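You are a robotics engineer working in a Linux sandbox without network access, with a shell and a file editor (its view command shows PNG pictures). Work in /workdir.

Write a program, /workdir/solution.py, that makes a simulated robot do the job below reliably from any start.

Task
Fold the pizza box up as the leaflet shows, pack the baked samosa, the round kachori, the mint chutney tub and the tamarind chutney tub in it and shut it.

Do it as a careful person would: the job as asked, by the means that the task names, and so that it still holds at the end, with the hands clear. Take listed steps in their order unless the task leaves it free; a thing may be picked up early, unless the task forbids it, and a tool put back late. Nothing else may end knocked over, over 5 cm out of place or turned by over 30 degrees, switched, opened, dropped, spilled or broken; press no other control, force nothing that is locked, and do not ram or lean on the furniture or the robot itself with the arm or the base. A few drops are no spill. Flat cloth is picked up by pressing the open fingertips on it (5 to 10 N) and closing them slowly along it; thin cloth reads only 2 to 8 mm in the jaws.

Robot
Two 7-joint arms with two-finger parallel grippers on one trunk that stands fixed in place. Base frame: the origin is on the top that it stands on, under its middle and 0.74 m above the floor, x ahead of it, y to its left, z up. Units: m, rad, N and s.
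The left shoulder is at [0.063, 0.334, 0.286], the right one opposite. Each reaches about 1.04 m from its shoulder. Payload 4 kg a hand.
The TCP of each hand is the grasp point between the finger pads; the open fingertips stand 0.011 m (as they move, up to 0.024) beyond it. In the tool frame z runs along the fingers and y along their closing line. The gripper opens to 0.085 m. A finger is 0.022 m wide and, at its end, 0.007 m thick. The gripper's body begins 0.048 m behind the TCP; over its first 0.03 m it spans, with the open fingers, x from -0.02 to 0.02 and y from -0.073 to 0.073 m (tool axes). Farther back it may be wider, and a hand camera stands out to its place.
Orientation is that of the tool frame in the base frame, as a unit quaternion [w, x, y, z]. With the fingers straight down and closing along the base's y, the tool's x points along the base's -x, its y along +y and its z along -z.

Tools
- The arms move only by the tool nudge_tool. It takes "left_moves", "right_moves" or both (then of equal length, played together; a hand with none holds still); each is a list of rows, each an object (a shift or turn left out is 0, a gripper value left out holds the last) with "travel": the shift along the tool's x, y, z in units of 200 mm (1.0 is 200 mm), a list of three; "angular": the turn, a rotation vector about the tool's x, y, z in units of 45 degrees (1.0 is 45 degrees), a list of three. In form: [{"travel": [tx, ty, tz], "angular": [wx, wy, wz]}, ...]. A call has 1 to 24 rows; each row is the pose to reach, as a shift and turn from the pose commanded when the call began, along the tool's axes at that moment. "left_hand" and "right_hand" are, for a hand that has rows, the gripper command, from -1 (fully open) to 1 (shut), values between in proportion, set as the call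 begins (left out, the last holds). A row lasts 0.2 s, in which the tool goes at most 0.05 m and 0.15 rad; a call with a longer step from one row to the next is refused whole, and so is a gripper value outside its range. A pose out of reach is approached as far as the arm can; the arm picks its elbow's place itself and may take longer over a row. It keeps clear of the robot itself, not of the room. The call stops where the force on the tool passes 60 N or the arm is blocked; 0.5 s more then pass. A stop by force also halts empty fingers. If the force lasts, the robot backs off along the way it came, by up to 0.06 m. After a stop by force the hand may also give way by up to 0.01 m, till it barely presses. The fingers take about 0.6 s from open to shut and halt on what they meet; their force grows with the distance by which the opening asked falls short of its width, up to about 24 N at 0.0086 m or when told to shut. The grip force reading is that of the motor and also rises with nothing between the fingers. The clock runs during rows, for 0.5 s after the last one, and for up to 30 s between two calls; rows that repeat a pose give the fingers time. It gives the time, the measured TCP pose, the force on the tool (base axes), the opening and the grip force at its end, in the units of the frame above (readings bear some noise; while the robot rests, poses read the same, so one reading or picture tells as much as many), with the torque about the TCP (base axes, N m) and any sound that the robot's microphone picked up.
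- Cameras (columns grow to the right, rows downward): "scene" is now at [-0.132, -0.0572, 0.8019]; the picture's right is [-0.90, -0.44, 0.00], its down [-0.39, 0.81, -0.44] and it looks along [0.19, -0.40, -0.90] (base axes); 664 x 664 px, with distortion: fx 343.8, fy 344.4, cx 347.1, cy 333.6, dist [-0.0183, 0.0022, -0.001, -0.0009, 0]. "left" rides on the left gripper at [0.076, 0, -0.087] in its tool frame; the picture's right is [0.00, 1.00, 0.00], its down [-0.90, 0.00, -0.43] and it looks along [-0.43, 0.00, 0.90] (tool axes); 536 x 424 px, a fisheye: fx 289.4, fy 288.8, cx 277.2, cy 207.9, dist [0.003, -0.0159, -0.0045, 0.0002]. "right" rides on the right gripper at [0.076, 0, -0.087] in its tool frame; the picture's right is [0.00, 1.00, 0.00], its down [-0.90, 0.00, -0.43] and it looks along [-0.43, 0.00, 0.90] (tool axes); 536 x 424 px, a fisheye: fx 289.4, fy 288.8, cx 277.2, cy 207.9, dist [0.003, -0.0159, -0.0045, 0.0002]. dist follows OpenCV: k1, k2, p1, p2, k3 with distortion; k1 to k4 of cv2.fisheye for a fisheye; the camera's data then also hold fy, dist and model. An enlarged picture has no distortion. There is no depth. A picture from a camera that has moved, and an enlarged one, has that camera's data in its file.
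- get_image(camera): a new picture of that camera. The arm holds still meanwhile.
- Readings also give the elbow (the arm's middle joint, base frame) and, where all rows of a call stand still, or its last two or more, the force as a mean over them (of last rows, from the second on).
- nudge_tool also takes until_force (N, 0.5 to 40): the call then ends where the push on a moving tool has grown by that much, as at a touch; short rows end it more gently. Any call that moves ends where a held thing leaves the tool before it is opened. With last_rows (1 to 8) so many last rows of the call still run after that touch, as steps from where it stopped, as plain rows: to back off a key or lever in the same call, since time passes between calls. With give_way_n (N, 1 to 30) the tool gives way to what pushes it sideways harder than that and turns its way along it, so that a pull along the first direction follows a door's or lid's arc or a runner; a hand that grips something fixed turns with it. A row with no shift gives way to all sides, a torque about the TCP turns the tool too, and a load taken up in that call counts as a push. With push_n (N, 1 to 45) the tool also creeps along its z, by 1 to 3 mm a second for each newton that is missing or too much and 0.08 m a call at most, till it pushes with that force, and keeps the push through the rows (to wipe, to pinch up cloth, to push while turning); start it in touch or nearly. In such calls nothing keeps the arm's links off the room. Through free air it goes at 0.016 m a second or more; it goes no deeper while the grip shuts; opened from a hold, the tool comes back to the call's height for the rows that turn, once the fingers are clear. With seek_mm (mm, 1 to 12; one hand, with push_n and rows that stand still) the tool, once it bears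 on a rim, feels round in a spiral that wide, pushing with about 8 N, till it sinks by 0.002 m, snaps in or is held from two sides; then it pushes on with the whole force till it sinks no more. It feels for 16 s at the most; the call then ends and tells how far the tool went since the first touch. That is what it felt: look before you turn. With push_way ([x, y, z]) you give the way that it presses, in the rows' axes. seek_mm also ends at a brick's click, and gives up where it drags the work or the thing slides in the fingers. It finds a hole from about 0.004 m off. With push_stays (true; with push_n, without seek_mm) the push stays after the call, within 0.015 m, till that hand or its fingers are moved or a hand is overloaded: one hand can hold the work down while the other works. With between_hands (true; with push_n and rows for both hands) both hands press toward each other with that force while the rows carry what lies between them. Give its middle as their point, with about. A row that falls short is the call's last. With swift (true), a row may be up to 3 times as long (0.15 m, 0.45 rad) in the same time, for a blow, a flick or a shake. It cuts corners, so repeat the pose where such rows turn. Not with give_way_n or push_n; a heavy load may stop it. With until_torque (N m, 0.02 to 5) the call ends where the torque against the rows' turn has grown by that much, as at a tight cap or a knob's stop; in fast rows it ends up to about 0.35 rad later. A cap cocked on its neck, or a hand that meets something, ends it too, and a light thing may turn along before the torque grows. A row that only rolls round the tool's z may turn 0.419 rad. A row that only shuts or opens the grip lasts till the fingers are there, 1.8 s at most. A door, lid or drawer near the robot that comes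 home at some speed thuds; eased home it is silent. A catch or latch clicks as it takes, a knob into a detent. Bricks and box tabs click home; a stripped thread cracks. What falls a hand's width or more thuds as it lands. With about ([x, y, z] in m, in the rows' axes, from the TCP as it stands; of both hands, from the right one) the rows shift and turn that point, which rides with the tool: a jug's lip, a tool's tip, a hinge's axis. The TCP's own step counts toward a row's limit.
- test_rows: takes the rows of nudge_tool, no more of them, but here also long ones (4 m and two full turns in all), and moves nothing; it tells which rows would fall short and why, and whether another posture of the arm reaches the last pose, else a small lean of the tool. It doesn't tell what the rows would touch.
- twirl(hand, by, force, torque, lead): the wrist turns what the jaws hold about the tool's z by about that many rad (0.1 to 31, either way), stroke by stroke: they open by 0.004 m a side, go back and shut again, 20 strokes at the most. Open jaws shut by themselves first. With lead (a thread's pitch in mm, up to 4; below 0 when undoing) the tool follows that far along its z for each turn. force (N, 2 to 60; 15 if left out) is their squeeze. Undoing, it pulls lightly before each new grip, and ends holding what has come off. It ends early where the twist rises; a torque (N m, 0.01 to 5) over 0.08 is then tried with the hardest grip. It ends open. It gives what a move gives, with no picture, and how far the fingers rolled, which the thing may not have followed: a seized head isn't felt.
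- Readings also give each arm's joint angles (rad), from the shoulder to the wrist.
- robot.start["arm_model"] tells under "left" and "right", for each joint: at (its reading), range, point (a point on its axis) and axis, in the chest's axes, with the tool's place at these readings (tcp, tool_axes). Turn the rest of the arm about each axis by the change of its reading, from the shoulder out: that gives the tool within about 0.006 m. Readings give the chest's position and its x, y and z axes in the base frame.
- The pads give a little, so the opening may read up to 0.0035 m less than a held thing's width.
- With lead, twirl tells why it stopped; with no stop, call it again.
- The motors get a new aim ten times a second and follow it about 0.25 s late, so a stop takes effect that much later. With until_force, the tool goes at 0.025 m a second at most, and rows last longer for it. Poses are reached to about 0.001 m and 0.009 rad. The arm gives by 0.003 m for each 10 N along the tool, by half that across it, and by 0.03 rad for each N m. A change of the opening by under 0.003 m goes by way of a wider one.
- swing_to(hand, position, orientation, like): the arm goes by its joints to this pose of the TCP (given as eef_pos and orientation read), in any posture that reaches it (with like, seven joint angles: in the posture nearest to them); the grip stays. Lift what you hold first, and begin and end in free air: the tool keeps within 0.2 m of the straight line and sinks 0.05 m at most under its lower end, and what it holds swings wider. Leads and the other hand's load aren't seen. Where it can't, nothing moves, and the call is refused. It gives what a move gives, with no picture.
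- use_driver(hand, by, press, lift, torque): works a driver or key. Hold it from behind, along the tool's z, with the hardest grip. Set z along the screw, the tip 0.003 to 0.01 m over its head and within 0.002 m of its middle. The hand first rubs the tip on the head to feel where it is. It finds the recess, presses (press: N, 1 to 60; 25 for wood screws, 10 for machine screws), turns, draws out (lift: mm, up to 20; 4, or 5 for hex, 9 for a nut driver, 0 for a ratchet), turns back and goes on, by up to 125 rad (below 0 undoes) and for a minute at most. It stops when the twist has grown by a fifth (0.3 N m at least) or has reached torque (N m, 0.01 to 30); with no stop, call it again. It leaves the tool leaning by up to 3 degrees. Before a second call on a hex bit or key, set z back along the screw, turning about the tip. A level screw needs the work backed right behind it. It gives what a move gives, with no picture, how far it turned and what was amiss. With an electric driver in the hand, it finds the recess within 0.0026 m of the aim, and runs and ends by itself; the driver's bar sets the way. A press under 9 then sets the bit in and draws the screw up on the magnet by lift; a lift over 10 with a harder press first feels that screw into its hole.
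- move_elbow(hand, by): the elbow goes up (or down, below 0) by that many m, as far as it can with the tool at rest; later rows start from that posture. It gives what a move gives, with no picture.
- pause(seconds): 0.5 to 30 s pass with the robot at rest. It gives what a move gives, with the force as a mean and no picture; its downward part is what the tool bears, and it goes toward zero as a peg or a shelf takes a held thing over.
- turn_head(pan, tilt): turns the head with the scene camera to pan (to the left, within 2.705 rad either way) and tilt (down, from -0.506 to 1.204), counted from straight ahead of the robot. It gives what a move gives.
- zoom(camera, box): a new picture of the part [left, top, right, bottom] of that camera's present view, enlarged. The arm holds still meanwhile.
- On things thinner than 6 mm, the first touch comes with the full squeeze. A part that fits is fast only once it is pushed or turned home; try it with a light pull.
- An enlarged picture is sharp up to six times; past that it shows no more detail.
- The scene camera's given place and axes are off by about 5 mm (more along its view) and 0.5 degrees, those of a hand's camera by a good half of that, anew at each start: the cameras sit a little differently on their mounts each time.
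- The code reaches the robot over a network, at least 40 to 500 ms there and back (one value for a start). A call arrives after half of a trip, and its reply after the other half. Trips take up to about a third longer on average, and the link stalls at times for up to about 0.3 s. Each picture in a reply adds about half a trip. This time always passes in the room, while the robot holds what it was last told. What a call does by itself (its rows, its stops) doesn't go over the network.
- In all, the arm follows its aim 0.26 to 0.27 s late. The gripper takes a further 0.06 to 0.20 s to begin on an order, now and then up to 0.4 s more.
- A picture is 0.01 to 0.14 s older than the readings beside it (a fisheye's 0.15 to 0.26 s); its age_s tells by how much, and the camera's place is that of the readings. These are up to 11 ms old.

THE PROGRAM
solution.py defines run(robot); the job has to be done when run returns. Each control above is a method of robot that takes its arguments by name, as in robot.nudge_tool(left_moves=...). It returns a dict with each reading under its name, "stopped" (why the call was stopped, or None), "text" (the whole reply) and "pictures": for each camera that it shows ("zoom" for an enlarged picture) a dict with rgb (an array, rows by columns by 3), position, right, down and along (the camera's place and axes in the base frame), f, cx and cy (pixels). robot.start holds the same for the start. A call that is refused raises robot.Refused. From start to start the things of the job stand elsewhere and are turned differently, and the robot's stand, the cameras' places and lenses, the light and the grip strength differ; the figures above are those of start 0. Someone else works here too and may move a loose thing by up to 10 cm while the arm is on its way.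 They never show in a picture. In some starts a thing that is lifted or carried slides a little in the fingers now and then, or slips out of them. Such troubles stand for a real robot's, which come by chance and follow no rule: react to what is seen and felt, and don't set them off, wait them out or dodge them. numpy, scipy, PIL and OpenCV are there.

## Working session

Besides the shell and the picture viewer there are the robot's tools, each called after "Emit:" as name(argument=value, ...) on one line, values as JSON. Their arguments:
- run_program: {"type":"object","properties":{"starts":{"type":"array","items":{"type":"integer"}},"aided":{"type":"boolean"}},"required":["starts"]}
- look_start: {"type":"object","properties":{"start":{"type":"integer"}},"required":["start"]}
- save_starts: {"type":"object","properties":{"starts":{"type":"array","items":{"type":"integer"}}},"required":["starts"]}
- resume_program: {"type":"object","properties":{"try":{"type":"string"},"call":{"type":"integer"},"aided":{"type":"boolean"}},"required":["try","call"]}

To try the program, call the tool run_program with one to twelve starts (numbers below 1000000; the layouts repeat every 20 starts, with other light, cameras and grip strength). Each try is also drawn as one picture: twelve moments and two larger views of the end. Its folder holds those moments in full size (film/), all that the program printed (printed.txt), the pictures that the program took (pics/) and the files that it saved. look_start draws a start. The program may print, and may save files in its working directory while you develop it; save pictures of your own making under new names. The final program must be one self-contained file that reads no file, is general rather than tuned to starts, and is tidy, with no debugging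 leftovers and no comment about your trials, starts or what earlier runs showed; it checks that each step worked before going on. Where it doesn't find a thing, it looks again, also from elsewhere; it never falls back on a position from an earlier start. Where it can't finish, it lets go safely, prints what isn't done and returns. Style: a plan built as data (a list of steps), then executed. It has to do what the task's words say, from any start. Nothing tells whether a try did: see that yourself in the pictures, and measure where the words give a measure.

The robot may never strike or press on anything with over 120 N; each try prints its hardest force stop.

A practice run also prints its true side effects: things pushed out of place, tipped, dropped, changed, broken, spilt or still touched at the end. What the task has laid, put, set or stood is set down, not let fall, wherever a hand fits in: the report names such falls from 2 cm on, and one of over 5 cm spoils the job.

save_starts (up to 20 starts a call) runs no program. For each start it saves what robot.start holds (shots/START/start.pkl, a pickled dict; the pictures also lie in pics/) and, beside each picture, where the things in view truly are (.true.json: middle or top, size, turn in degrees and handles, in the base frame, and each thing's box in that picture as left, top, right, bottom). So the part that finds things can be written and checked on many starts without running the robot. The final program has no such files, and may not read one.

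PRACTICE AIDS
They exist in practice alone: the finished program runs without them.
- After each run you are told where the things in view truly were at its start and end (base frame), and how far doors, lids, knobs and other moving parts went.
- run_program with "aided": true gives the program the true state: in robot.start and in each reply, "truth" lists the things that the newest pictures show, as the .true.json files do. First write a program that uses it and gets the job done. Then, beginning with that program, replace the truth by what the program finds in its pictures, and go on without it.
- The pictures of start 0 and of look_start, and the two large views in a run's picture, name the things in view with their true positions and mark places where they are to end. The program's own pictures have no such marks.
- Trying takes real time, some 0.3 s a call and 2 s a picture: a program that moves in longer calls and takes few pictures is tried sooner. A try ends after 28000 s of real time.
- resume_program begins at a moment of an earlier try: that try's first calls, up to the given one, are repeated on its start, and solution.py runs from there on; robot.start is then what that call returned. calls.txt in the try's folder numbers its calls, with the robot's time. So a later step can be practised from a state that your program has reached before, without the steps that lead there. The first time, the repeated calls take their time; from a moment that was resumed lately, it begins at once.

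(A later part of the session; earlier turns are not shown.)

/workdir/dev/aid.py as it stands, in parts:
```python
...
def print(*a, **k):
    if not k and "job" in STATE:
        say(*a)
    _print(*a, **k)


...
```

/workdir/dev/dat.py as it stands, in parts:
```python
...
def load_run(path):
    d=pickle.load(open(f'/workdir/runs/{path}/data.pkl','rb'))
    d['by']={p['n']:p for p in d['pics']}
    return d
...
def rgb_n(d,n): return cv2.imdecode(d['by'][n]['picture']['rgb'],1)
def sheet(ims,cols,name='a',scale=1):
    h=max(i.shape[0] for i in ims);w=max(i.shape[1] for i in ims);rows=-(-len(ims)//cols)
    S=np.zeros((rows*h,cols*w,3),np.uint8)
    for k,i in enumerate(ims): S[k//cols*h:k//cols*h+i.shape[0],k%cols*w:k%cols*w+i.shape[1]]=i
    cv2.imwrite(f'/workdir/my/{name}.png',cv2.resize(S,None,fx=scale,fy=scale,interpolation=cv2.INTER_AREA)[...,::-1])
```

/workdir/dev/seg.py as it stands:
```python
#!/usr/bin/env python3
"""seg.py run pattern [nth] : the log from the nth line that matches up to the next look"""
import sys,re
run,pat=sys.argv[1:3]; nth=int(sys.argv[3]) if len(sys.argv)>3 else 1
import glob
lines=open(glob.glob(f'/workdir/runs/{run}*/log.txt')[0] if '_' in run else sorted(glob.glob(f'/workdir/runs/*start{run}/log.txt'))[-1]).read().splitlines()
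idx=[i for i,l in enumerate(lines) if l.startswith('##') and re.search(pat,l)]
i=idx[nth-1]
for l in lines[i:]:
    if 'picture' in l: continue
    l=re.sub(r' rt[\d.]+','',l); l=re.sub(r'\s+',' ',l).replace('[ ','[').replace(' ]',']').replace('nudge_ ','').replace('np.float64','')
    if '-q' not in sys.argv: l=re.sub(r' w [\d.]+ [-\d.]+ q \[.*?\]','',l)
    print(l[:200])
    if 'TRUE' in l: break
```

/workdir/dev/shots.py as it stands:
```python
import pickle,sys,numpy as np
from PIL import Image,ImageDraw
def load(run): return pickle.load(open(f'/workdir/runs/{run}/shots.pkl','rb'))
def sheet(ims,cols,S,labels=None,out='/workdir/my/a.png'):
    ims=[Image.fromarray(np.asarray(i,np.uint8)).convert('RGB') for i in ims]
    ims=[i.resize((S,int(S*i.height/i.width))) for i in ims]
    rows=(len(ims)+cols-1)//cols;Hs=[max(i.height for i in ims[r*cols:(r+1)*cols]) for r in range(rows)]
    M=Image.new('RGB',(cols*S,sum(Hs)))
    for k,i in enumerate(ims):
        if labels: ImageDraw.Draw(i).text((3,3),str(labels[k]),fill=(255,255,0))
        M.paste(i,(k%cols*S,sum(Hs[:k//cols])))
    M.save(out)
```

View /workdir/runs/043_start128/film.png

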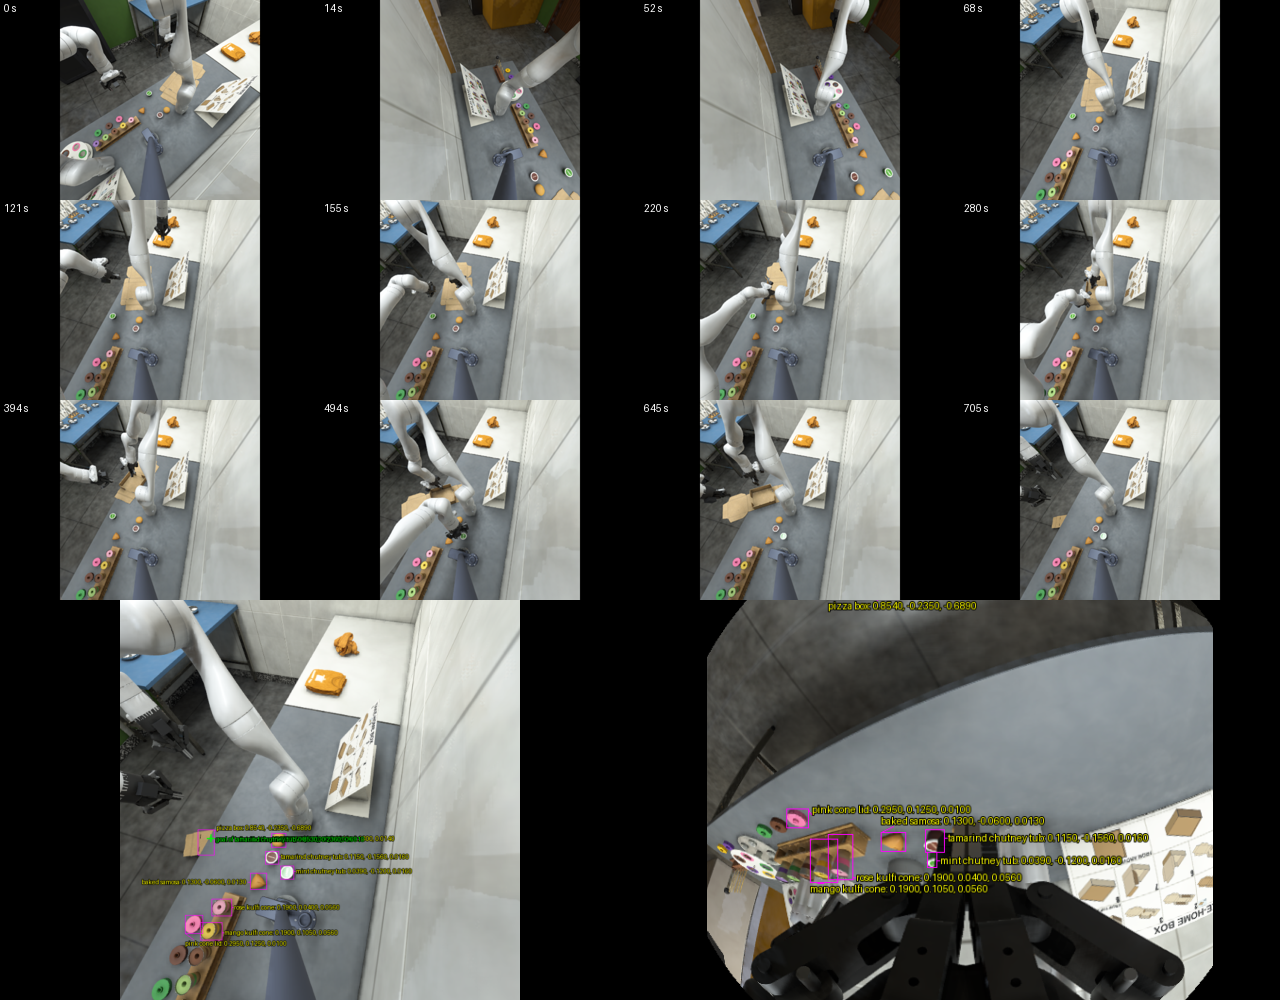

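```bash
cd /workdir/runs; for s in 121 128 120 134 130 122 123 131 126; do echo "== $s $(grep -o 'edge .*' 043_start$s/story.txt | head -1)"; grep -E "slide to|look|calibrate" 043_start$s/story.txt | python3 -c "
import sys,re
last=None; out=[]; want=False
for l in sys.stdin:
    p=re.search(r'\(([-\d.]+),([-\d.]+),(-?\d+)\)',l)
    if not p: continue
    if 'slide to' in l: out.append(f'{l.split()[0]} {last} -> {p.group(0)}'); want=True
    else:
        last=p.group(0)
        if want: out[-1]+=' got '+last+' '+' '.join(re.findall(r' (?:bw|iw)=\d+',l)); want=False
print('\n'.join(out[:7]))"; done
```

```text
== 121 edge -0.415 [-1.    -0.009 -0.   ]
[321s] (0.201,-0.539,-168) -> (0.293,-0.584,164) got (0.291,-0.582,164) 
[405s] (0.292,-0.583,163) -> (0.277,-0.470,-21) got (0.278,-0.471,-20) 
[497s] (0.275,-0.483,-20) -> (0.243,-0.443,-34) got (0.242,-0.444,-33)  iw=42
[926s] (0.225,-0.471,-33) -> (0.203,-0.424,-45) got (0.205,-0.425,-45)  iw=90  bw=15
[1003s] (0.224,-0.406,-45) -> (0.215,-0.388,-36) got (0.216,-0.388,-36)  iw=90  bw=18
[1151s] (0.216,-0.388,-36) -> (0.259,-0.332,-33) got (0.244,-0.355,-33)  iw=90  bw=14
[1235s] (0.276,-0.310,-32) -> (0.272,-0.285,-28) got (0.261,-0.308,-28)  iw=90  bw=13
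== 128 edge -0.415 [-1. -0. -0.]
[68s] None -> (0.253,-0.496,-162) got (0.253,-0.498,-162) 
[365s] (0.254,-0.497,-160) -> (0.312,-0.559,171) got (0.314,-0.559,171) 
[477s] (0.314,-0.560,171) -> (0.296,-0.445,-13) got (0.337,-0.385,-55) 
[632s] (0.337,-0.390,-55) -> (0.325,-0.388,-22)
== 120 edge -0.415 [-1. -0. -0.]
[165s] None -> (0.313,-0.570,-174) got (0.311,-0.574,-174) 
[331s] (0.306,-0.573,-174) -> (0.319,-0.526,-180) got (0.321,-0.526,-180) 
[495s] (0.330,-0.528,-177) -> (0.348,-0.486,179) got (0.351,-0.486,180) 
[655s] (0.352,-0.487,180) -> (0.265,-0.452,-82) got (0.265,-0.455,-82) 
[671s] (0.265,-0.455,-82) -> (0.302,-0.424,-62) got (0.303,-0.428,-62) 
[689s] (0.303,-0.428,-62) -> (0.327,-0.487,-16) got (0.330,-0.488,-17) 
[763s] (0.328,-0.499,-16) -> (0.294,-0.438,-33) got (0.296,-0.440,-33)  iw=32
== 134 edge -0.425 [-1. -0. -0.]
[152s] None -> (0.329,-0.556,-174) got (0.281,-0.603,-175) 
[300s] (0.328,-0.559,-176) -> (0.358,-0.526,-167) got (0.359,-0.526,-167) 
[535s] (0.365,-0.525,-164) -> (0.244,-0.516,-26) got (0.246,-0.516,-25) 
[609s] (0.240,-0.525,-28) -> (0.301,-0.472,-21) got (0.302,-0.473,-20)  iw=24
[693s] (0.301,-0.476,-20) -> (0.301,-0.500,-17) got (0.302,-0.501,-17)  iw=37
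[764s] (0.302,-0.501,-17) -> (0.226,-0.489,-30) got (0.227,-0.492,-30)  iw=29
[831s] (0.228,-0.491,-30) -> (0.266,-0.475,-30) got (0.268,-0.477,-30)  iw=33
== 130 edge -0.415 [-1. -0. -0.]
[285s] (0.266,-0.534,-161) -> (0.339,-0.516,175) got (0.341,-0.518,175) 
[387s] (0.341,-0.519,175) -> (0.355,-0.135,174) got (0.350,-0.137,175) 
[816s] (0.356,-0.137,178) -> (0.354,-0.175,-173) got (0.354,-0.173,-172)  iw=90
[1144s] (0.358,-0.178,-174) -> (0.330,-0.225,-174) got (0.329,-0.224,-174)  iw=90  bw=26
== 122 edge -0.425 [-1. -0. -0.]
[93s] None -> (0.303,-0.333,167) got (0.288,-0.342,167) 
[403s] (0.303,-0.336,166) -> (0.372,-0.337,-173) got (0.370,-0.336,-173) 
[638s] (0.369,-0.328,-173) -> (0.371,-0.162,-177) got (0.373,-0.162,-177)  iw=41
[756s] (0.371,-0.162,-177) -> (0.365,-0.107,-174) got (0.360,-0.107,-174)  iw=32
[966s] (0.363,-0.108,-174) -> (0.366,0.022,151) got (0.364,0.025,152)  iw=45
[1052s] (0.362,0.020,152) -> (0.371,-0.044,152) got (0.369,-0.044,153)  iw=40
[1151s] (0.370,-0.044,153) -> (0.373,-0.006,135) got (0.373,-0.008,135)  iw=32
== 123 edge -0.415 [-1. -0. -0.]
[397s] (0.245,-0.214,-4) -> (0.309,-0.147,-4) got (0.309,-0.152,-4) 
[712s] (0.311,-0.153,-3) -> (0.363,-0.073,7) got (0.360,-0.074,7) 
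[877s] (0.362,-0.075,7) -> (0.339,-0.061,-7) got (0.338,-0.062,-7)  iw=90
[1211s] (0.329,-0.098,-9) -> (0.331,-0.123,5) got (0.331,-0.125,5)  iw=90  bw=12
[1280s] (0.331,-0.123,5) -> (0.335,-0.187,8) got (0.333,-0.163,8)  iw=90  bw=13
[1366s] (0.339,-0.209,8) -> (0.322,-0.215,-19) got (0.324,-0.214,-19)  iw=90  bw=18
[1436s] (0.324,-0.216,-18) -> (0.273,-0.241,-17) got (0.270,-0.240,-17)  iw=90  bw=15
== 131 edge -0.055 [1. 0. 0.]
[167s] None -> (0.264,-0.064,1) got (0.252,0.092,-0) 
[380s] (0.261,-0.064,1) -> (0.335,-0.129,29) got (0.330,-0.130,29) 
[473s] (0.333,-0.133,29) -> (0.323,-0.122,48) got (0.320,-0.124,48) 
[717s] (0.324,-0.129,50) -> (0.271,-0.069,47) got (0.287,-0.088,47)  iw=90
[743s] (0.270,-0.072,47) -> (0.231,0.101,128) got (0.235,0.104,128)  iw=90
[759s] (0.235,0.104,128) -> (0.261,0.060,-174) got (0.265,0.040,-174)  iw=90
[833s] (0.261,0.075,-173) -> (0.276,0.046,-174) got (0.276,0.043,-173)  iw=90
== 126 edge -0.265 [0.707 0.707 0.   ]
[146s] None -> (0.323,-0.333,40) got (0.301,-0.316,40) 
[436s] (0.323,-0.333,40) -> (0.467,-0.371,103) got (0.467,-0.372,103) 
[619s] (0.478,-0.370,103) -> (0.512,-0.349,83) got (0.511,-0.349,84)  iw=23
[742s] (0.512,-0.352,84) -> (0.511,-0.387,70) got (0.510,-0.389,71)  iw=33
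[788s] (0.512,-0.387,71) -> (0.492,-0.405,117) got (0.492,-0.403,117)  iw=30
[847s] (0.492,-0.406,117) -> (0.421,-0.410,126) got (0.420,-0.406,127)  iw=44
[903s] (0.420,-0.408,127) -> (0.350,-0.456,141) got (0.349,-0.453,142)  iw=46
```

```bash
cd /workdir/runs; S=/workdir/dev/seg.py; n=$(grep -c "fold front wall" 043_start134/story.txt); $S 134 "fold front wall" $n | cut -c1-150 | head -40; $S 122 "fold front wall" 2 | cut -c1-150 | head -16;  $S 126 "fold front wall" 2 | cut -c1-150 | head -16
```

```text
## [1188s] fold front wall worker right (0, -24, 0, -1) -0.018 holder ((-0.04, 0.05), 120, 27) 0.016 cpu 0.4
1193.1 l n15 tip [-34.8 41.7 82.] F [0.2 0.6 0.5] O [0.3 0.1 -0.2] 
 stops so far: 1, the hardest at 74 N
1195.4 l n7 tip [-32.8 40. 7.6] F [-4. 2. 15.4] O [-0.1 -0.2 0.3] 
 stops so far: 1, the hardest at 74 N
1198.7 r n13 tip [-7.6 -225.2 105.3] F [-0.6 -0.9 -0.3] O [-4.4 3.1 14.9] 
 stops so far: 1, the hardest at 74 N
1199.8 l n2 tip [-32.7 39.9 7.6] F [-0.2 3.7 28.3] O [0.1 0.3 0.2] 
 stops so far: 1, the hardest at 74 N
1200.6 l n1 tip [-32.7 39.8 7.5] F [0.9 7.9 32.1] O [0.2 0.7 1.1] 
 stops so far: 1, the hardest at 74 N
1201.5 l n1 tip [-32.7 39.8 7.6] F [-0.6 2.7 31.3] O [-0.6 1.1 0.4] 
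 stops so far: 1, the hardest at 74 N
1202.3 l n1 tip [-32.7 39.8 7.5] F [0.1 7.3 32.] O [-0.1 -0.3 -0.1] 
 stops so far: 1, the hardest at 74 N
1205.6 r n13 tip [-7.6 -56. 42.4] F [0.6 1. 0.6] O [-0.3 5.9 32.1] 
 stops so far: 1, the hardest at 74 N
1207.3 r n5 tip [-8. -65.4 10.7] F [0.2 -0.6 -0.2] O [-1.2 6.5 32.2] 
 stops so far: 1, the hardest at 74 N
1208.3 l n2 tip [-32.8 39.9 7.6] F [1. -7.3 27.2] O [-0.4 1.4 0.3] 
 stops so far: 1, the hardest at 74 N
1209.4 r n2 tip [-7.5 -71.9 11.] F [-0.4 -0.5 0.2] O [-0.3 -8.2 26.9] 
 stops so far: 1, the hardest at 74 N
1210.7 r n3 tip [-7.9 -81.5 18.5] F [-0.8 -0.5 -1.] O [-0.8 -9.3 28.3] 
 stops so far: 1, the hardest at 74 N
1212.7 r n6 tip [-6.9 -67.9 80.5] F [-0.6 0.2 -0.2] O [0.5 -7.9 27.8] 
 stops so far: 1, the hardest at 74 N
1213.7 l n2 tip [-32.7 40.4 7.6] F [1. 0.1 25.1] O [-0.9 0.6 0.8] 
 stops so far: 1, the hardest at 74 N
1215.6 r n6 tip [-7.6 -91.8 55.7] F [0.2 0.5 3.1] O [0. 1.4 23.1] 
 stops so far: 1, the hardest at 74 N
1216.9 r n3 tip [-8. -90.8 126.1] F [0.8 -0.5 -0.4] O [-0.5 0.2 24.] 
 stops so far: 1, the hardest at 74 N
1220.1 r n12 tip [78.9 -19.9 253.8] F [0. 0.1 -0.2] O [0.1 0.4 23.4] 
 stops so far: 1, the hardest at 74 N
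1222.9 l n10 tip [-34.7 40.2 81.4] F [-0.4 0.5 -0.4] O [1.3 -0.4 0.8] 
 stops so far: 1, the hardest at 74 N
1225.2 l n7 tip [-79. 139.8 251.7] F [0.9 -0.5 0.9] O [0.4 -0.2 0.7] 
 stops so far: 1, the hardest at 74 N
1226.2 move_e l n0 0.014804253093704691 tip [-79.1 139.6 251.4] F [-0.1 0.3 0.7] O [0.1 -0.5 -0.3] 
## [663s] fold front wall worker left (0, 12, 0, 1) 0.025 holder ((0, 0.05), 150, 27) 0.027 cpu 0.5
669.4 r n20 tip [8.9 46.6 82.4] F [0.2 0.2 -0.8] O [-0.2 0.4 -0.8] 
671.9 r n7 tip [8.7 46.2 7.3] F [3.8 1.1 27.9] O [-0. -0.4 -0.8] 
675.8 l n16 tip [8.6 -226.2 103.4] F [-0. -0.5 0.6] O [2.3 0.8 28.2] 
676.8 r n1 tip [8.6 46.2 7.1] F [0.6 7.3 34.2] O [0. 0.1 1.] 
680.1 l n13 tip [5.6 -57.9 50.1] F [1.3 -5.1 21.7] O [-0.3 5.5 32.6] 
681.9 l n5 tip [6.9 -66.3 7.6] F [0.3 0.1 -0.1] O [0.3 6.7 32.7] 
683.0 r n2 tip [8.7 46.3 7.] F [-0.1 -13.4 37.4] O [-0.7 -1.3 -0.3] 
684.1 l n2 tip [7.3 -73.3 8.1] F [0.5 0.3 0.1] O [-1.6 -13. 38.2] 
685.5 l n3 tip [7.1 -81.3 15.6] F [-0.6 0.1 1.2] O [-1.3 -12.6 39.] 
687.4 l n6 tip [7.5 -67.8 77.5] F [0.6 -0.5 0.1] O [-0.4 -11.2 38.9] 
688.6 r n2 tip [8.7 47.6 7.3] F [-2. -1. 21.9] O [-0.1 0.4 -1.] 
690.5 l n6 tip [7.5 -91.9 50.9] F [0.4 0.1 0.2] O [-1.9 -0.4 21.6] 
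692.0 l n3 tip [8.4 -90.3 123.3] F [0.3 0.2 -0.3] O [-0.8 -1.3 23.] 
695.5 l n13 tip [-0. -53.3 251.2] F [-0.1 0.1 -0.8] O [-2.3 0.3 23.2] 
696.6 move_e l n0 0.012891556121422667 tip [-0. -53.3 251.2] F [0.6 0.1 0.6] O [-2.4 -0.9 22.2] 
## [634s] fold front wall worker right (0, 0, 0, 1) 0.026 holder ((0, 0.05), 60, 37) 0.012 cpu 0.5
639.2 l n14 tip [-2.6 43.4 87.] F [-0.2 0.1 -0.7] O [0.4 0.2 -0.1] 
640.3 move_e l n0 0.015897591104711666 tip [-2.3 43.3 87.2] F [-0. -0.8 0.6] O [-1.1 -1. 0.5] 
642.7 l n7 tip [-6.8 41.7 9.4] F [1.7 1.8 9.2] O [-0.2 -0.5 0.7] 
645.9 r n12 tip [-0.2 -224.3 102.] F [-0.1 -0.3 0.6] O [3. 0.5 10.3] 
647.0 l n2 tip [-6.9 41.8 9.3] F [0.7 5.2 23.3] O [-0.5 0.2 0.3] 
647.9 l n1 tip [-6.5 41.7 9.1] F [0.4 3.1 25.5] O [-0.8 -0.5 0.3] 
651.2 r n13 tip [-0.3 -63.6 50.4] F [0.1 -2.8 17.1] O [-0.4 3. 23.6] 
652.9 r n5 tip [-0.5 -62.5 49.3] F [-0.2 5. 10.4] O [1.6 0.9 3.] stopped in row 5 (right hand): the force on the tool passed its limit 
 stops so far: 1, the hardest at 67 N / stopped in row 5 (right hand): the force on the tool passed its limit at 67 N (the readings are from after the
## [653s] STOP nudge_tool right stopped in row 5 (right hand): the force on the tool passed its limit at 67 N (the reading
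## [653s] Setback: the right hand did not arrive: stopped in row 5 (right hand): the force on the tool passed its limit at 67 N (the readings are from
655.0 r n3 tip [-0.6 -63.1 110.5] F [-0.1 -0.3 0.] O [0.6 -0.8 3.4] 
 stops so far: 1, the hardest at 67 N
657.0 l n6 tip [-3.9 42.5 82.7] F [0. 0.6 0.4] O [0.1 -0.1 0.4] 
 stops so far: 1, the hardest at 67 N
```

```bash
cd /workdir/runs; S=/workdir/dev/seg.py; $S 120 "fold right side" 1 -q | cut -c1-190 | head -16; $S 134 "fold right side" 1 -q | cut -c1-190 | head -16;  $S 120 "fold left front ear" 1 | cut -c1-150; $S 120 "fold left front ear" 2 | cut -c1-150
```

```text
## [260s] fold right side worker right (0.03, -12, 0, -1) 0.035 holder (((-0.01), -0.03), 270, 46) 0.006 cpu 0.5
264.3 l n11 tip [-10.6 -22.8 83.7] F [-0.1 -0.3 -0.3] O [0.5 -0.4 0.9] w 0.0 15.1 q [1.21 1.2 -0.06 0.77 -0.36 0.42 0.56] 
266.6 l n7 tip [-11.7 -19.5 10.7] F [1.8 -4.5 12.] O [-0.5 -0.1 -0.1] w 0.0 11.5 q [1.18 1.32 -0.14 0.76 -0.36 0.3 0.63] 
268.9 r n8 tip [164.7 25.8 80.4] F [-0.3 -0.3 -0.2] O [2.1 -3. 11.2] w 0.0 14.6 q [-1.42 0.46 -0.11 2.08 0.02 0.82 1.39] 
270.2 l n3 tip [-11.7 -19.5 10.7] F [-1.6 -2. 19.9] O [-0.1 0.3 0.3] w 0.0 11.4 q [1.18 1.32 -0.16 0.8 -0.36 0.24 0.65] 
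271.0 l n1 tip [-11.8 -19.6 10.7] F [-2.3 -1.9 21.1] O [0.4 -0.2 -0.5] w 0.0 11.2 q [1.18 1.32 -0.17 0.8 -0.36 0.22 0.66] 
273.1 r n7 tip [162.2 24.9 0.5] F [0.3 0.4 7.9] O [-3. -1.6 22.8] w 0.0 15.4 q [-1.4 0.65 -0.09 2.14 0.04 0.56 1.37] 
274.8 r n5 tip [150.4 24.8 1.] F [15.2 2.6 5.8] O [-3.9 -1.6 21.6] w 0.0 10.6 q [-1.35 0.65 -0.08 2.13 0.03 0.57 1.32] 
277.9 r n12 tip [154.9 24.3 0.9] F [-0.3 0.1 4.9] O [-4.7 -2.3 21.6] w 0.0 15.5 q [-1.38 0.65 -0.09 2.13 0.03 0.57 1.35] 
280.4 r n9 tip [121.2 24.4 36.5] F [-0.7 0.4 -0.4] O [-4.4 -2.2 20.9] w 0.0 14.9 q [-1.3 0.57 -0.11 2.09 0. 0.69 1.28] 
## [280s] Setback: its edge slipped off the finger
281.8 r n4 tip [120.2 25.1 113.8] F [0.6 0.7 0.4] O [-5.1 -1. 22.5] w 0.0 14.7 q [-1.31 0.4 -0.12 2.01 -0.01 0.93 1.29] 
283.9 l n6 tip [-11.3 -20.9 83.6] F [-0.1 -0.3 0.2] O [-0.6 -0.7 0.1] w 0.0 15.3 q [1.22 1.21 -0.04 0.76 -0.4 0.43 0.58] 
286.9 l n11 tip [-1.8 -101.3 223.3] F [-1.2 -0.1 0.3] O [-0.2 -1.1 0.7] w 0.0 15.3 q [1.17 0.93 -0.15 0.8 -0.05 0.81 1.34] 
288.9 r n6 tip [78.1 140.8 250.7] F [-0.4 -0.3 0.6] O [-0.6 0.3 0.8] w 0.0 14.9 q [-1.5 0.51 -0.16 1.38 -0.26 1.51 1.48] 
## [289s] look agree 1.00 cpu 0.4 pics 33 (0.306,-0.573,-174) rs=2 ls=96 lfe=-45 lbe=-44
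## [266s] fold right side worker right (0.03, -12, 0, -1) 0.035 holder (((-0.01), -0.03), 270, 46) 0.006 cpu 0.5
270.1 l n11 tip [-8.6 -20.8 90.9] F [-0.4 -0.4 0.6] O [0.1 0.2 -0.1] w 0.0 33.0 q [1.14 1.19 -0.14 0.79 -0.34 0.43 0.64] 
272.4 l n7 tip [-9. -20.4 10.7] F [1. -1.7 4.7] O [-0.3 0.6 0.1] w 0.0 30.6 q [1.11 1.31 -0.22 0.79 -0.34 0.3 0.72] 
274.7 r n8 tip [162.7 23.4 83.7] F [0.1 -1. -0.1] O [0.6 -1.7 5.1] w 0.0 30.8 q [-1.36 0.42 -0.12 2.13 -0.01 0.79 1.31] 
275.7 l n2 tip [-9. -20.4 10.7] F [-1.3 -0.6 14.5] O [-0.3 -0.3 0.3] w 0.0 30.5 q [1.1 1.31 -0.24 0.83 -0.33 0.25 0.74] 
276.6 l n1 tip [-9. -20.4 10.6] F [-5. 0.9 16.5] O [0.1 -0.6 -0.2] w 0.0 30.6 q [1.1 1.31 -0.24 0.84 -0.33 0.22 0.74] 
278.6 r n7 tip [161.5 23. 0.8] F [-0.1 -1. 0.5] O [-4.5 0.5 16.7] w 0.0 30.8 q [-1.34 0.64 -0.1 2.19 0. 0.52 1.31] 
280.3 r n5 tip [149.2 24.5 0.9] F [15.3 2.5 4.7] O [-5.9 -1.4 17.2] w 0.0 30.9 q [-1.29 0.64 -0.09 2.18 -0. 0.52 1.26] 
283.4 r n12 tip [153.9 22.5 0.6] F [0.2 -0.4 2.1] O [-6.7 -0.9 18.2] w 0.0 30.9 q [-1.32 0.64 -0.1 2.18 -0. 0.52 1.29] 
285.8 r n9 tip [120.5 22.9 39.6] F [0.4 -0.2 1.] O [-6.7 -1.4 16.6] w 0.0 30.7 q [-1.24 0.55 -0.12 2.13 -0.03 0.66 1.22] 
## [286s] Setback: its edge slipped off the finger
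287.5 r n4 tip [120.9 23.2 117.6] F [-0.5 0.1 0.] O [-6.5 -2. 16.8] w 0.0 30.9 q [-1.25 0.37 -0.13 2.05 -0.04 0.92 1.22] 
289.5 l n6 tip [-8. -21.8 91.] F [0.1 -0.3 0.5] O [-0.5 0. 0.1] w 0.0 32.8 q [1.14 1.18 -0.13 0.8 -0.36 0.43 0.65] 
292.5 l n11 tip [1. -102.2 228.4] F [0. 0.1 -0.7] O [-0.3 0.1 0.6] w 0.0 32.6 q [1.09 0.92 -0.24 0.82 -0.01 0.82 1.39] 
294.6 r n7 tip [-0.7 118.6 271.5] F [0.4 0.5 -0.3] O [0.5 -0.7 -0.3] w 0.0 31.2 q [-1.08 0.47 -0.14 1.3 -0.05 1.54 1.01] 
## [295s] look agree 1.00 cpu 0.4 pics 36 (0.328,-0.559,-176) ls=95 lfe=-45 lbe=-44
## [406s] fold left front ear worker left ((30, 10), 1) 0.032 holder ((0, 0.03), 30, 15) 0.039 cpu 0.5
411.2 r n15 tip [19.6 60.8 168.8] F [-0.2 0.2 0.1] O [-0.9 0.7 0.1] 
414.9 r n15 tip [-10.7 26.3 81.5] F [-0.4 0.6 -0.4] O [0.1 1. -0.4] 
416.1 move_e r n0 0.018358326408341334 tip [-10.6 26.2 81.5] F [1. 0.6 -0.8] O [0.6 -0.4 0.2] 
418.4 r n7 tip [-9.7 26.8 4.9] F [4.4 -3.3 28.3] O [0.4 -0.1 -0.1] 
421.1 l n10 tip [-143.2 -99.6 84.5] F [0.7 -0.3 0.4] O [4.9 -3.4 28.7] 
422.4 move_e l n0 0.016710167657222823 tip [-142.9 -99.5 85.2] F [-0. -0.2 -0.2] O [5.1 -4.5 29.4] 
426.1 l n15 tip [-73.9 -127.5 12.2] F [-0.9 -0.2 -0.3] O [4.3 -3.1 28.3] 
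429.8 l n15 tip [-65.9 -59.1 13.3] F [0.7 -0.5 -0.1] O [4.8 -3.4 29.2] 
433.4 l n15 tip [-66. -121.3 86.3] F [-0. -0.6 -0.7] O [4.4 -3.1 28.1] 
436.0 l n8 tip [0.1 -99.9 222.5] F [0.1 0.6 0.3] O [4.4 -2.5 28.3] 
437.5 r n4 tip [-10.4 26.1 81.] F [-0.4 0.7 0.1] O [0.3 -0. -0.1] 
439.7 r n7 tip [40.6 103. 270.2] F [0.3 -0.6 0.5] O [-0.2 0.3 -0.9] 
## [440s] look agree 1.00 cpu 0.3 pics 46 (0.330,-0.528,-177) rs=96 rfe=-44 rbe=-41 ls=86 lfe=22 lbe=-44
 TRUE off [0.1 0.3] -0.0 tilt 0 rs=95 rfe=-43 rbe=-41 ls=86 lfe=81 lbe=-45 bs:7mm
## [444s] fold left front ear worker left ((30, 0), 1) 0.029 holder ((-0.04, 0.03), 30, 27) 0.039 cpu 0.5
467.5 r n8 tip [-49.3 27.8 87.5] F [-0.1 0.6 0.4] O [0.8 0.7 0.1] 
468.8 move_e r n0 0.01831688588530355 tip [-49.3 27.9 87.6] F [0.5 0.1 0.4] O [0.2 -1. -0.2] 
471.1 r n7 tip [-49.3 27.7 7.2] F [2.9 -0.5 24.8] O [0.5 0.7 0.7] 
473.2 l n7 tip [-143. -96.9 84.5] F [0. 0.6 1.1] O [3.2 -0.9 24.4] 
476.9 l n15 tip [-74.8 -127.6 13.9] F [-0.8 -0.6 0.2] O [0.7 -1.4 24.7] 
480.6 l n15 tip [-65.2 -59.7 12.7] F [0.2 -0.5 1.3] O [1.8 0.2 25.3] 
484.2 l n15 tip [-63.3 -120.8 85.7] F [-0.2 -0.4 -1.5] O [2.9 -0.2 24.7] 
486.5 l n7 tip [0.1 -100.8 223.5] F [0.1 -0.4 0.] O [1.7 -1.1 24.3] 
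488.0 r n4 tip [-49.9 25.9 84.] F [-0.4 -1.2 0.3] O [-0.5 -0.1 0.2] 
490.4 r n8 tip [40.5 103.3 272.2] F [-1.1 0.6 0.6] O [0.4 -0.8 -0.6] 
## [490s] look agree 1.00 cpu 0.4 pics 51 (0.330,-0.528,-177) rs=95 rfe=-44 rbe=-41 ls=86 lfe=24 lbe=-44
 TRUE off [0. 0.5] -0.0 tilt 0 rs=95 rfe=-43 rbe=-41 ls=86 lfe=85 lbe=-45 bs:7mm
```

```bash
cd /workdir/dev; cat dat.py; ls; cut -c1-210 ../runs/043_start123/story.txt | sed -n 1,30p
```

```text
# helpers for data.pkl of a run
from lay import *
def load_run(path):
    d=pickle.load(open(f'/workdir/runs/{path}/data.pkl','rb'))
    d['by']={p['n']:p for p in d['pics']}
    return d
def photo_n(d,n,fix=None):
    p=d['by'][n];pic=dict(p['picture'],rgb=cv2.imdecode(p['picture']['rgb'],1))
    return Photo(pic,p['camera'],p['robot'],p['fix'] if fix is None else fix).develop(d['greys'][p['camera']])
def rgb_n(d,n): return cv2.imdecode(d['by'][n]['picture']['rgb'],1)
def sheet(ims,cols,name='a',scale=1):
    h=max(i.shape[0] for i in ims);w=max(i.shape[1] for i in ims);rows=-(-len(ims)//cols)
    S=np.zeros((rows*h,cols*w,3),np.uint8)
    for k,i in enumerate(ims): S[k//cols*h:k//cols*h+i.shape[0],k%cols*w:k%cols*w+i.shape[1]]=i
    cv2.imwrite(f'/workdir/my/{name}.png',cv2.resize(S,None,fx=scale,fy=scale,interpolation=cv2.INTER_AREA)[...,::-1])
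aid.py
aid_old.py
cam.py
cma.py
dat.py
e1.py
e10.py
e11.py
e12.py
e13.py
e2.py
e20.py
e21.py
e3.py
e4.py
e5.py
e6.py
e7.py
e8.py
e9.py
fake.py
kin0.py
lay.py
mk_scenes.py
mont.py
old_job.py
ov.py
per.py
seg.py
shots.py
show.sh
sim.py
src
src_036
src_039
src_042
sub.py
t1.py
t10.py
t11.py
t12.py
t13.py
t14.py
t15.py
t16.py
t17.py
t18.py
t19.py
t2.py
t20.py
t21.py
t22.py
t23.py
t24.py
t25.py
t26.py
t3.py
t30.py
t31.py
t32.py
t33.py
t34.py
t35.py
t4.py
t5.py
t6.py
t7.py
t8.py
t9.py
truescene.py
x.sh
xlib.py
[72s] survey (0.246,-0.212,-4) 
        TRUE off [ 0.2 -1.9] -0.1 tilt 0  bs:7mm
[72s] snacks {'bs': '(0.038,0.174,39)', 'rk': '(0.288,0.280,34)', 'mct': '(0.170,0.206,0)', 'tct': '(0.356,0.195,0)'} edge -0.415 [-1. -0. -0.]
[72s] schedule cpu 8: 1 legs (0.299,-0.287,-4) ls,rs,lfe,rfe,lbe,rbe,fw,lbe,rbe,bw,rw,f | 1 legs (0.324,-0.277,-4) lw,bs,rk,mct,tct,l
[72s] transfer mint chutney tub (0.170,0.206,0) to (0.130,0.240,0)
[107s]   set down (0.132,0.241,0) true [0.132, 0.239, 0.016] 0
[107s] transfer tamarind chutney tub (0.356,0.195,0) to (0.310,-0.600,0)
[174s] Setback: the tamarind chutney tub is not where it was seen
[183s]   look agree 1.00 cpu 0.1 pics 26 (0.245,-0.214,-4) 
        TRUE off [0.6 0.2] -0.1 tilt 0  bs:7mm
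[183s] schedule cpu 8: 1 legs (0.295,-0.209,-4) ls,rs,rfe,lbe,rbe | 1 legs (0.327,-0.261,6) lfe,fw,lbe,rbe,bw,lw,rw,f,bs,rk,mct,tct,l
[183s] transfer tamarind chutney tub (0.355,0.190,0) to (0.310,-0.570,0)
[252s] Setback: the tamarind chutney tub is not where it was seen
[259s]   look agree 1.00 cpu 0.1 pics 36 (0.246,-0.214,-4) 
        TRUE off [0.5 0.1] -0.0 tilt 0  bs:7mm
[259s] schedule cpu 9: 1 legs (0.341,-0.233,-4) ls,rs,rfe,lbe,rbe | 1 legs (0.350,-0.259,2) lfe,fw,lbe,rbe,bw,lw,rw,f,bs,rk,mct,tct,l
[259s] transfer tamarind chutney tub (0.356,0.191,0) to (0.340,-0.570,0)
[332s] Setback: the tamarind chutney tub is not where it was seen
[340s]   look agree 1.00 cpu 0.1 pics 46 (0.245,-0.214,-4) 
        TRUE off [0.6 0. ] -0.0 tilt 0  bs:7mm
[340s] schedule cpu 7: 1 legs (0.309,-0.147,-4) ls,rs,rfe,lbe,rbe | 1 legs (0.363,-0.073,7) lfe,fw,lbe,rbe,bw,lw,rw,f,bs,rk,mct,tct,l
[340s] transfer round kachori (0.288,0.275,-17) to (0.310,0.330,0)
[374s]   set down (0.309,0.333,-23) true [0.311, 0.329, 0.014] 0
[374s] transfer tamarind chutney tub (0.356,0.191,0) to (0.340,-0.510,0)
[397s]   set down (0.338,-0.509,0) true [0.34, -0.51, 0.016] 0
[397s] slide to (0.309,-0.147,-4)
[412s]   look agree 0.99 cpu 0.1 pics 53 (0.309,-0.152,-4) 
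        TRUE off [-0.2  0.7] 0.1 tilt 0  bs:7mm
[442s] calibrate 4 pics (0.309,-0.151,-4) 
        TRUE off [ 0.2 -0.1] -0.2 tilt 0  bs:7mm
```

```bash
cd /workdir/dev; cat lay.py | head -30; sed -n '/\[107s\] transfer/,/\[174s\]/p' ../runs/043_start123/log.txt | grep -E "picture|nudge" | cut -c1-60 | tr '\n' ';' | cut -c1-1500; cat > /tmp/v.py <<'EOF'
from dat import *
d=load_run('043_start123'); e=load_run('043_start120')
sheet([rgb_n(d,n) for n in (17,18,19,20)]+[rgb_n(e,n) for n in (45,46)],3,'a',0.9)
EOF
OMP_NUM_THREADS=1 PYTHONPATH=. python3 /tmp/v.py
```

```text
# offline layouts: carved maps + true start poses
import sys,glob,pickle,time,json;sys.path.insert(0,'/workdir/dev')
import numpy as np
np.set_printoptions(precision=3,suppress=True,linewidth=220)
from shots import sheet
for f in sorted(glob.glob('/workdir/dev/src/[0-9]*.py')): exec(compile(open(f).read(),f,'exec'))
SC=pickle.load(open('/workdir/my/scenes.pkl','rb'))
LIKE={4:2,7:2,13:2,8:1,10:1,12:17,15:1,9:0,16:14,19:6}
class R: pass
def truth_of(st):
    return {t['name']:t for f in glob.glob(f'/workdir/shots/{st}/pics/*.true.json') for t in json.load(open(f))['things']}
def layout(st):
    d=dict(SC[LIKE.get(st,st)]);sc=Scene();sc.__dict__.update(d);sc.box=Box(d['box']);sc.snacks=dict(d['snacks'])
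    H=sc.heights.copy()
    if st in LIKE:
        T=truth_of(st);b=T['pizza box'];sc.box=Box(shift(*b['centre'][:2])@rz(b['yaw']))
        for n in SNACKS:
            if n in T: sc.snacks[n]=shift(*T[n]['centre'][:2])@rz(T[n].get('yaw',0))
            else: print('no truth for',n,st)
        H[sc.box.distance(GROUND)<0.02]=0
    sc.fill(H)
    r=R();r.start=pickle.load(open(f'/workdir/shots/{st%20}/start.pkl','rb'))
    return sc,Rig(r)
def px(p,k=3): return np.round(((np.asarray(p)[...,:2]-GROUND[0,0,:2])/CELL*k+1))[...,::-1].astype(np.int32)
def base_im(sc,k=3):
    im=cv2.applyColorMap(np.uint8(sc.heights/0.3*255),cv2.COLORMAP_JET)[...,::-1].copy();im[sc.heights==0]=(90,90,90)
    w=GROUND@sc.to_wall;im[w<sc.edge]=(20,20,20);im[w>sc.wall]=(230,230,230);im=cv2.resize(im,None,fx=k,fy=k,interpolation=cv2.INTER_NEAREST)
    for c in((0.06,0.33),(0.06,-0.33),(-0.03,0)): cv2.circle(im,tuple(px(c,k)),int(4.7*k),(255,255,255),1)
    return im
def draw_box(im,b,col,k=3):
113.8 rt8.9 nudge_ r n21  tip [ 82.8 414.6 105.9] F [0.2 0.8;picture 17 right;119.5 rt5.4 nudge_ r n14  tip [180.2 -76.1 316.1] F [-0.2  0;124.5 rt7.2 nudge_ l n21  tip [ 81.5 413.7 317.9] F [-0.8 -0;picture 18 left;128.0 rt4.5 nudge_ l n10  tip [ 80.9 768.6 317. ] F [-0.3 -0;132.6 rt4.8 nudge_ r n14  tip [ 82.6 411.5 104.9] F [0.4 0.6;picture 19 right;137.9 rt6.8 nudge_ r n14  tip [178.9 -76.1 315.2] F [-0.8  0;140.7 rt4.7 nudge_ l n10  tip [ 81.3 410.9 317.4] F [-0.   0;picture 20 left;145.4 rt5.9 nudge_ l n10  tip [ 81.1 768.5 318.8] F [ 0.8 -0;150.0 rt5.7 nudge_ r n14  tip [ 82.8 410.7 105.3] F [ 0.  -0;picture 21 right;154.1 rt6.5 nudge_ r n14  tip [177.6 -75.7 316.2] F [ 0.  -0;156.8 rt4.7 nudge_ l n10  tip [ 82.3 410.  317.3] F [ 0.2  0;picture 22 left;161.5 rt5.2 nudge_ l n10  tip [ 81.  768.2 317.4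] F [ 0.5 -0;166.1 rt5.2 nudge_ r n14  tip [ 83.1 412.6 105.9] F [0.2 0.4;picture 23 right;170.2 rt5.6 nudge_ r n14  tip [180.2 -75.4 315.5] F [-0.3  1;172.9 rt5.1 nudge_ l n10  tip [ 82.  411.4 318.1] F [-0.5 -0;picture 24 left;Traceback (most recent call last):
  File "/tmp/v.py", line 1, in <module>
    from dat import *
  File "/workdir/dev/dat.py", line 2, in <module>
    from lay import *
  File "/workdir/dev/lay.py", line 6, in <module>
    for f in sorted(glob.glob('/workdir/dev/src/[0-9]*.py')): exec(compile(open(f).read(),f,'exec'))
                                                              ~~~~^^^^^^^^^^^^^^^^^^^^^^^^^^^^^^^^^^
  File "/workdir/dev/src/00_head.py", line 9, in <module>
    import cv2
ModuleNotFoundError: No module named 'cv2'
```

View /workdir/my/a.png

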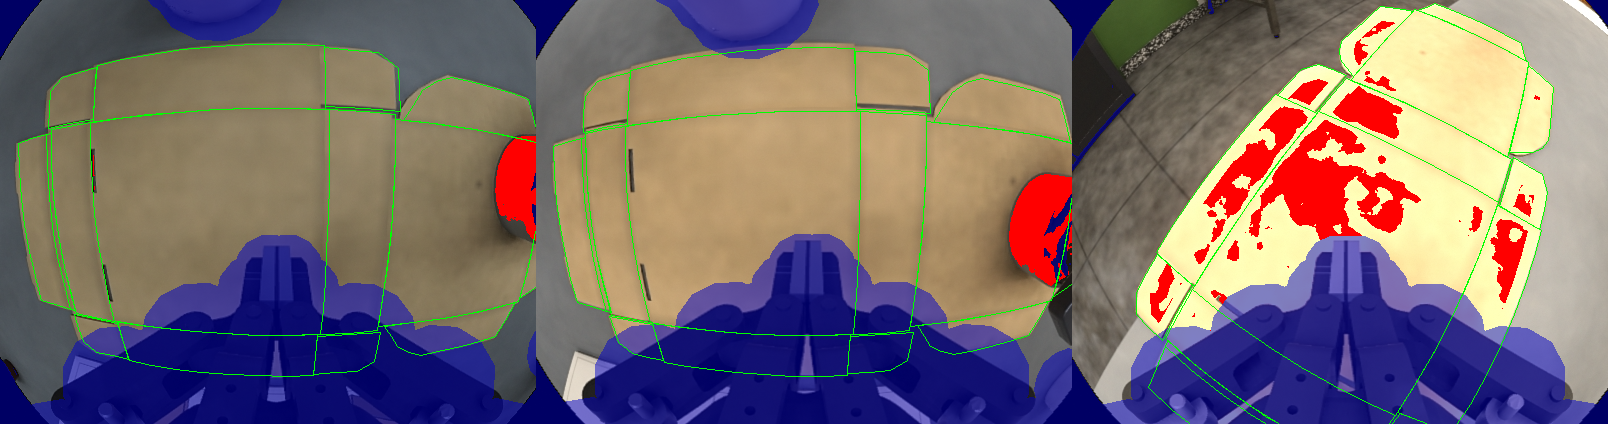

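```bash
cd /workdir/dev; cat > py.sh <<'EOF'
#!/bin/bash
cd /workdir/dev; OMP_NUM_THREADS=1 PYTHONPATH=/workdir/dev:$PYTHONPATH python3 "$@"
EOF
chmod +x py.sh; ./py.sh /tmp/v.py
```

```text
(no output)
```

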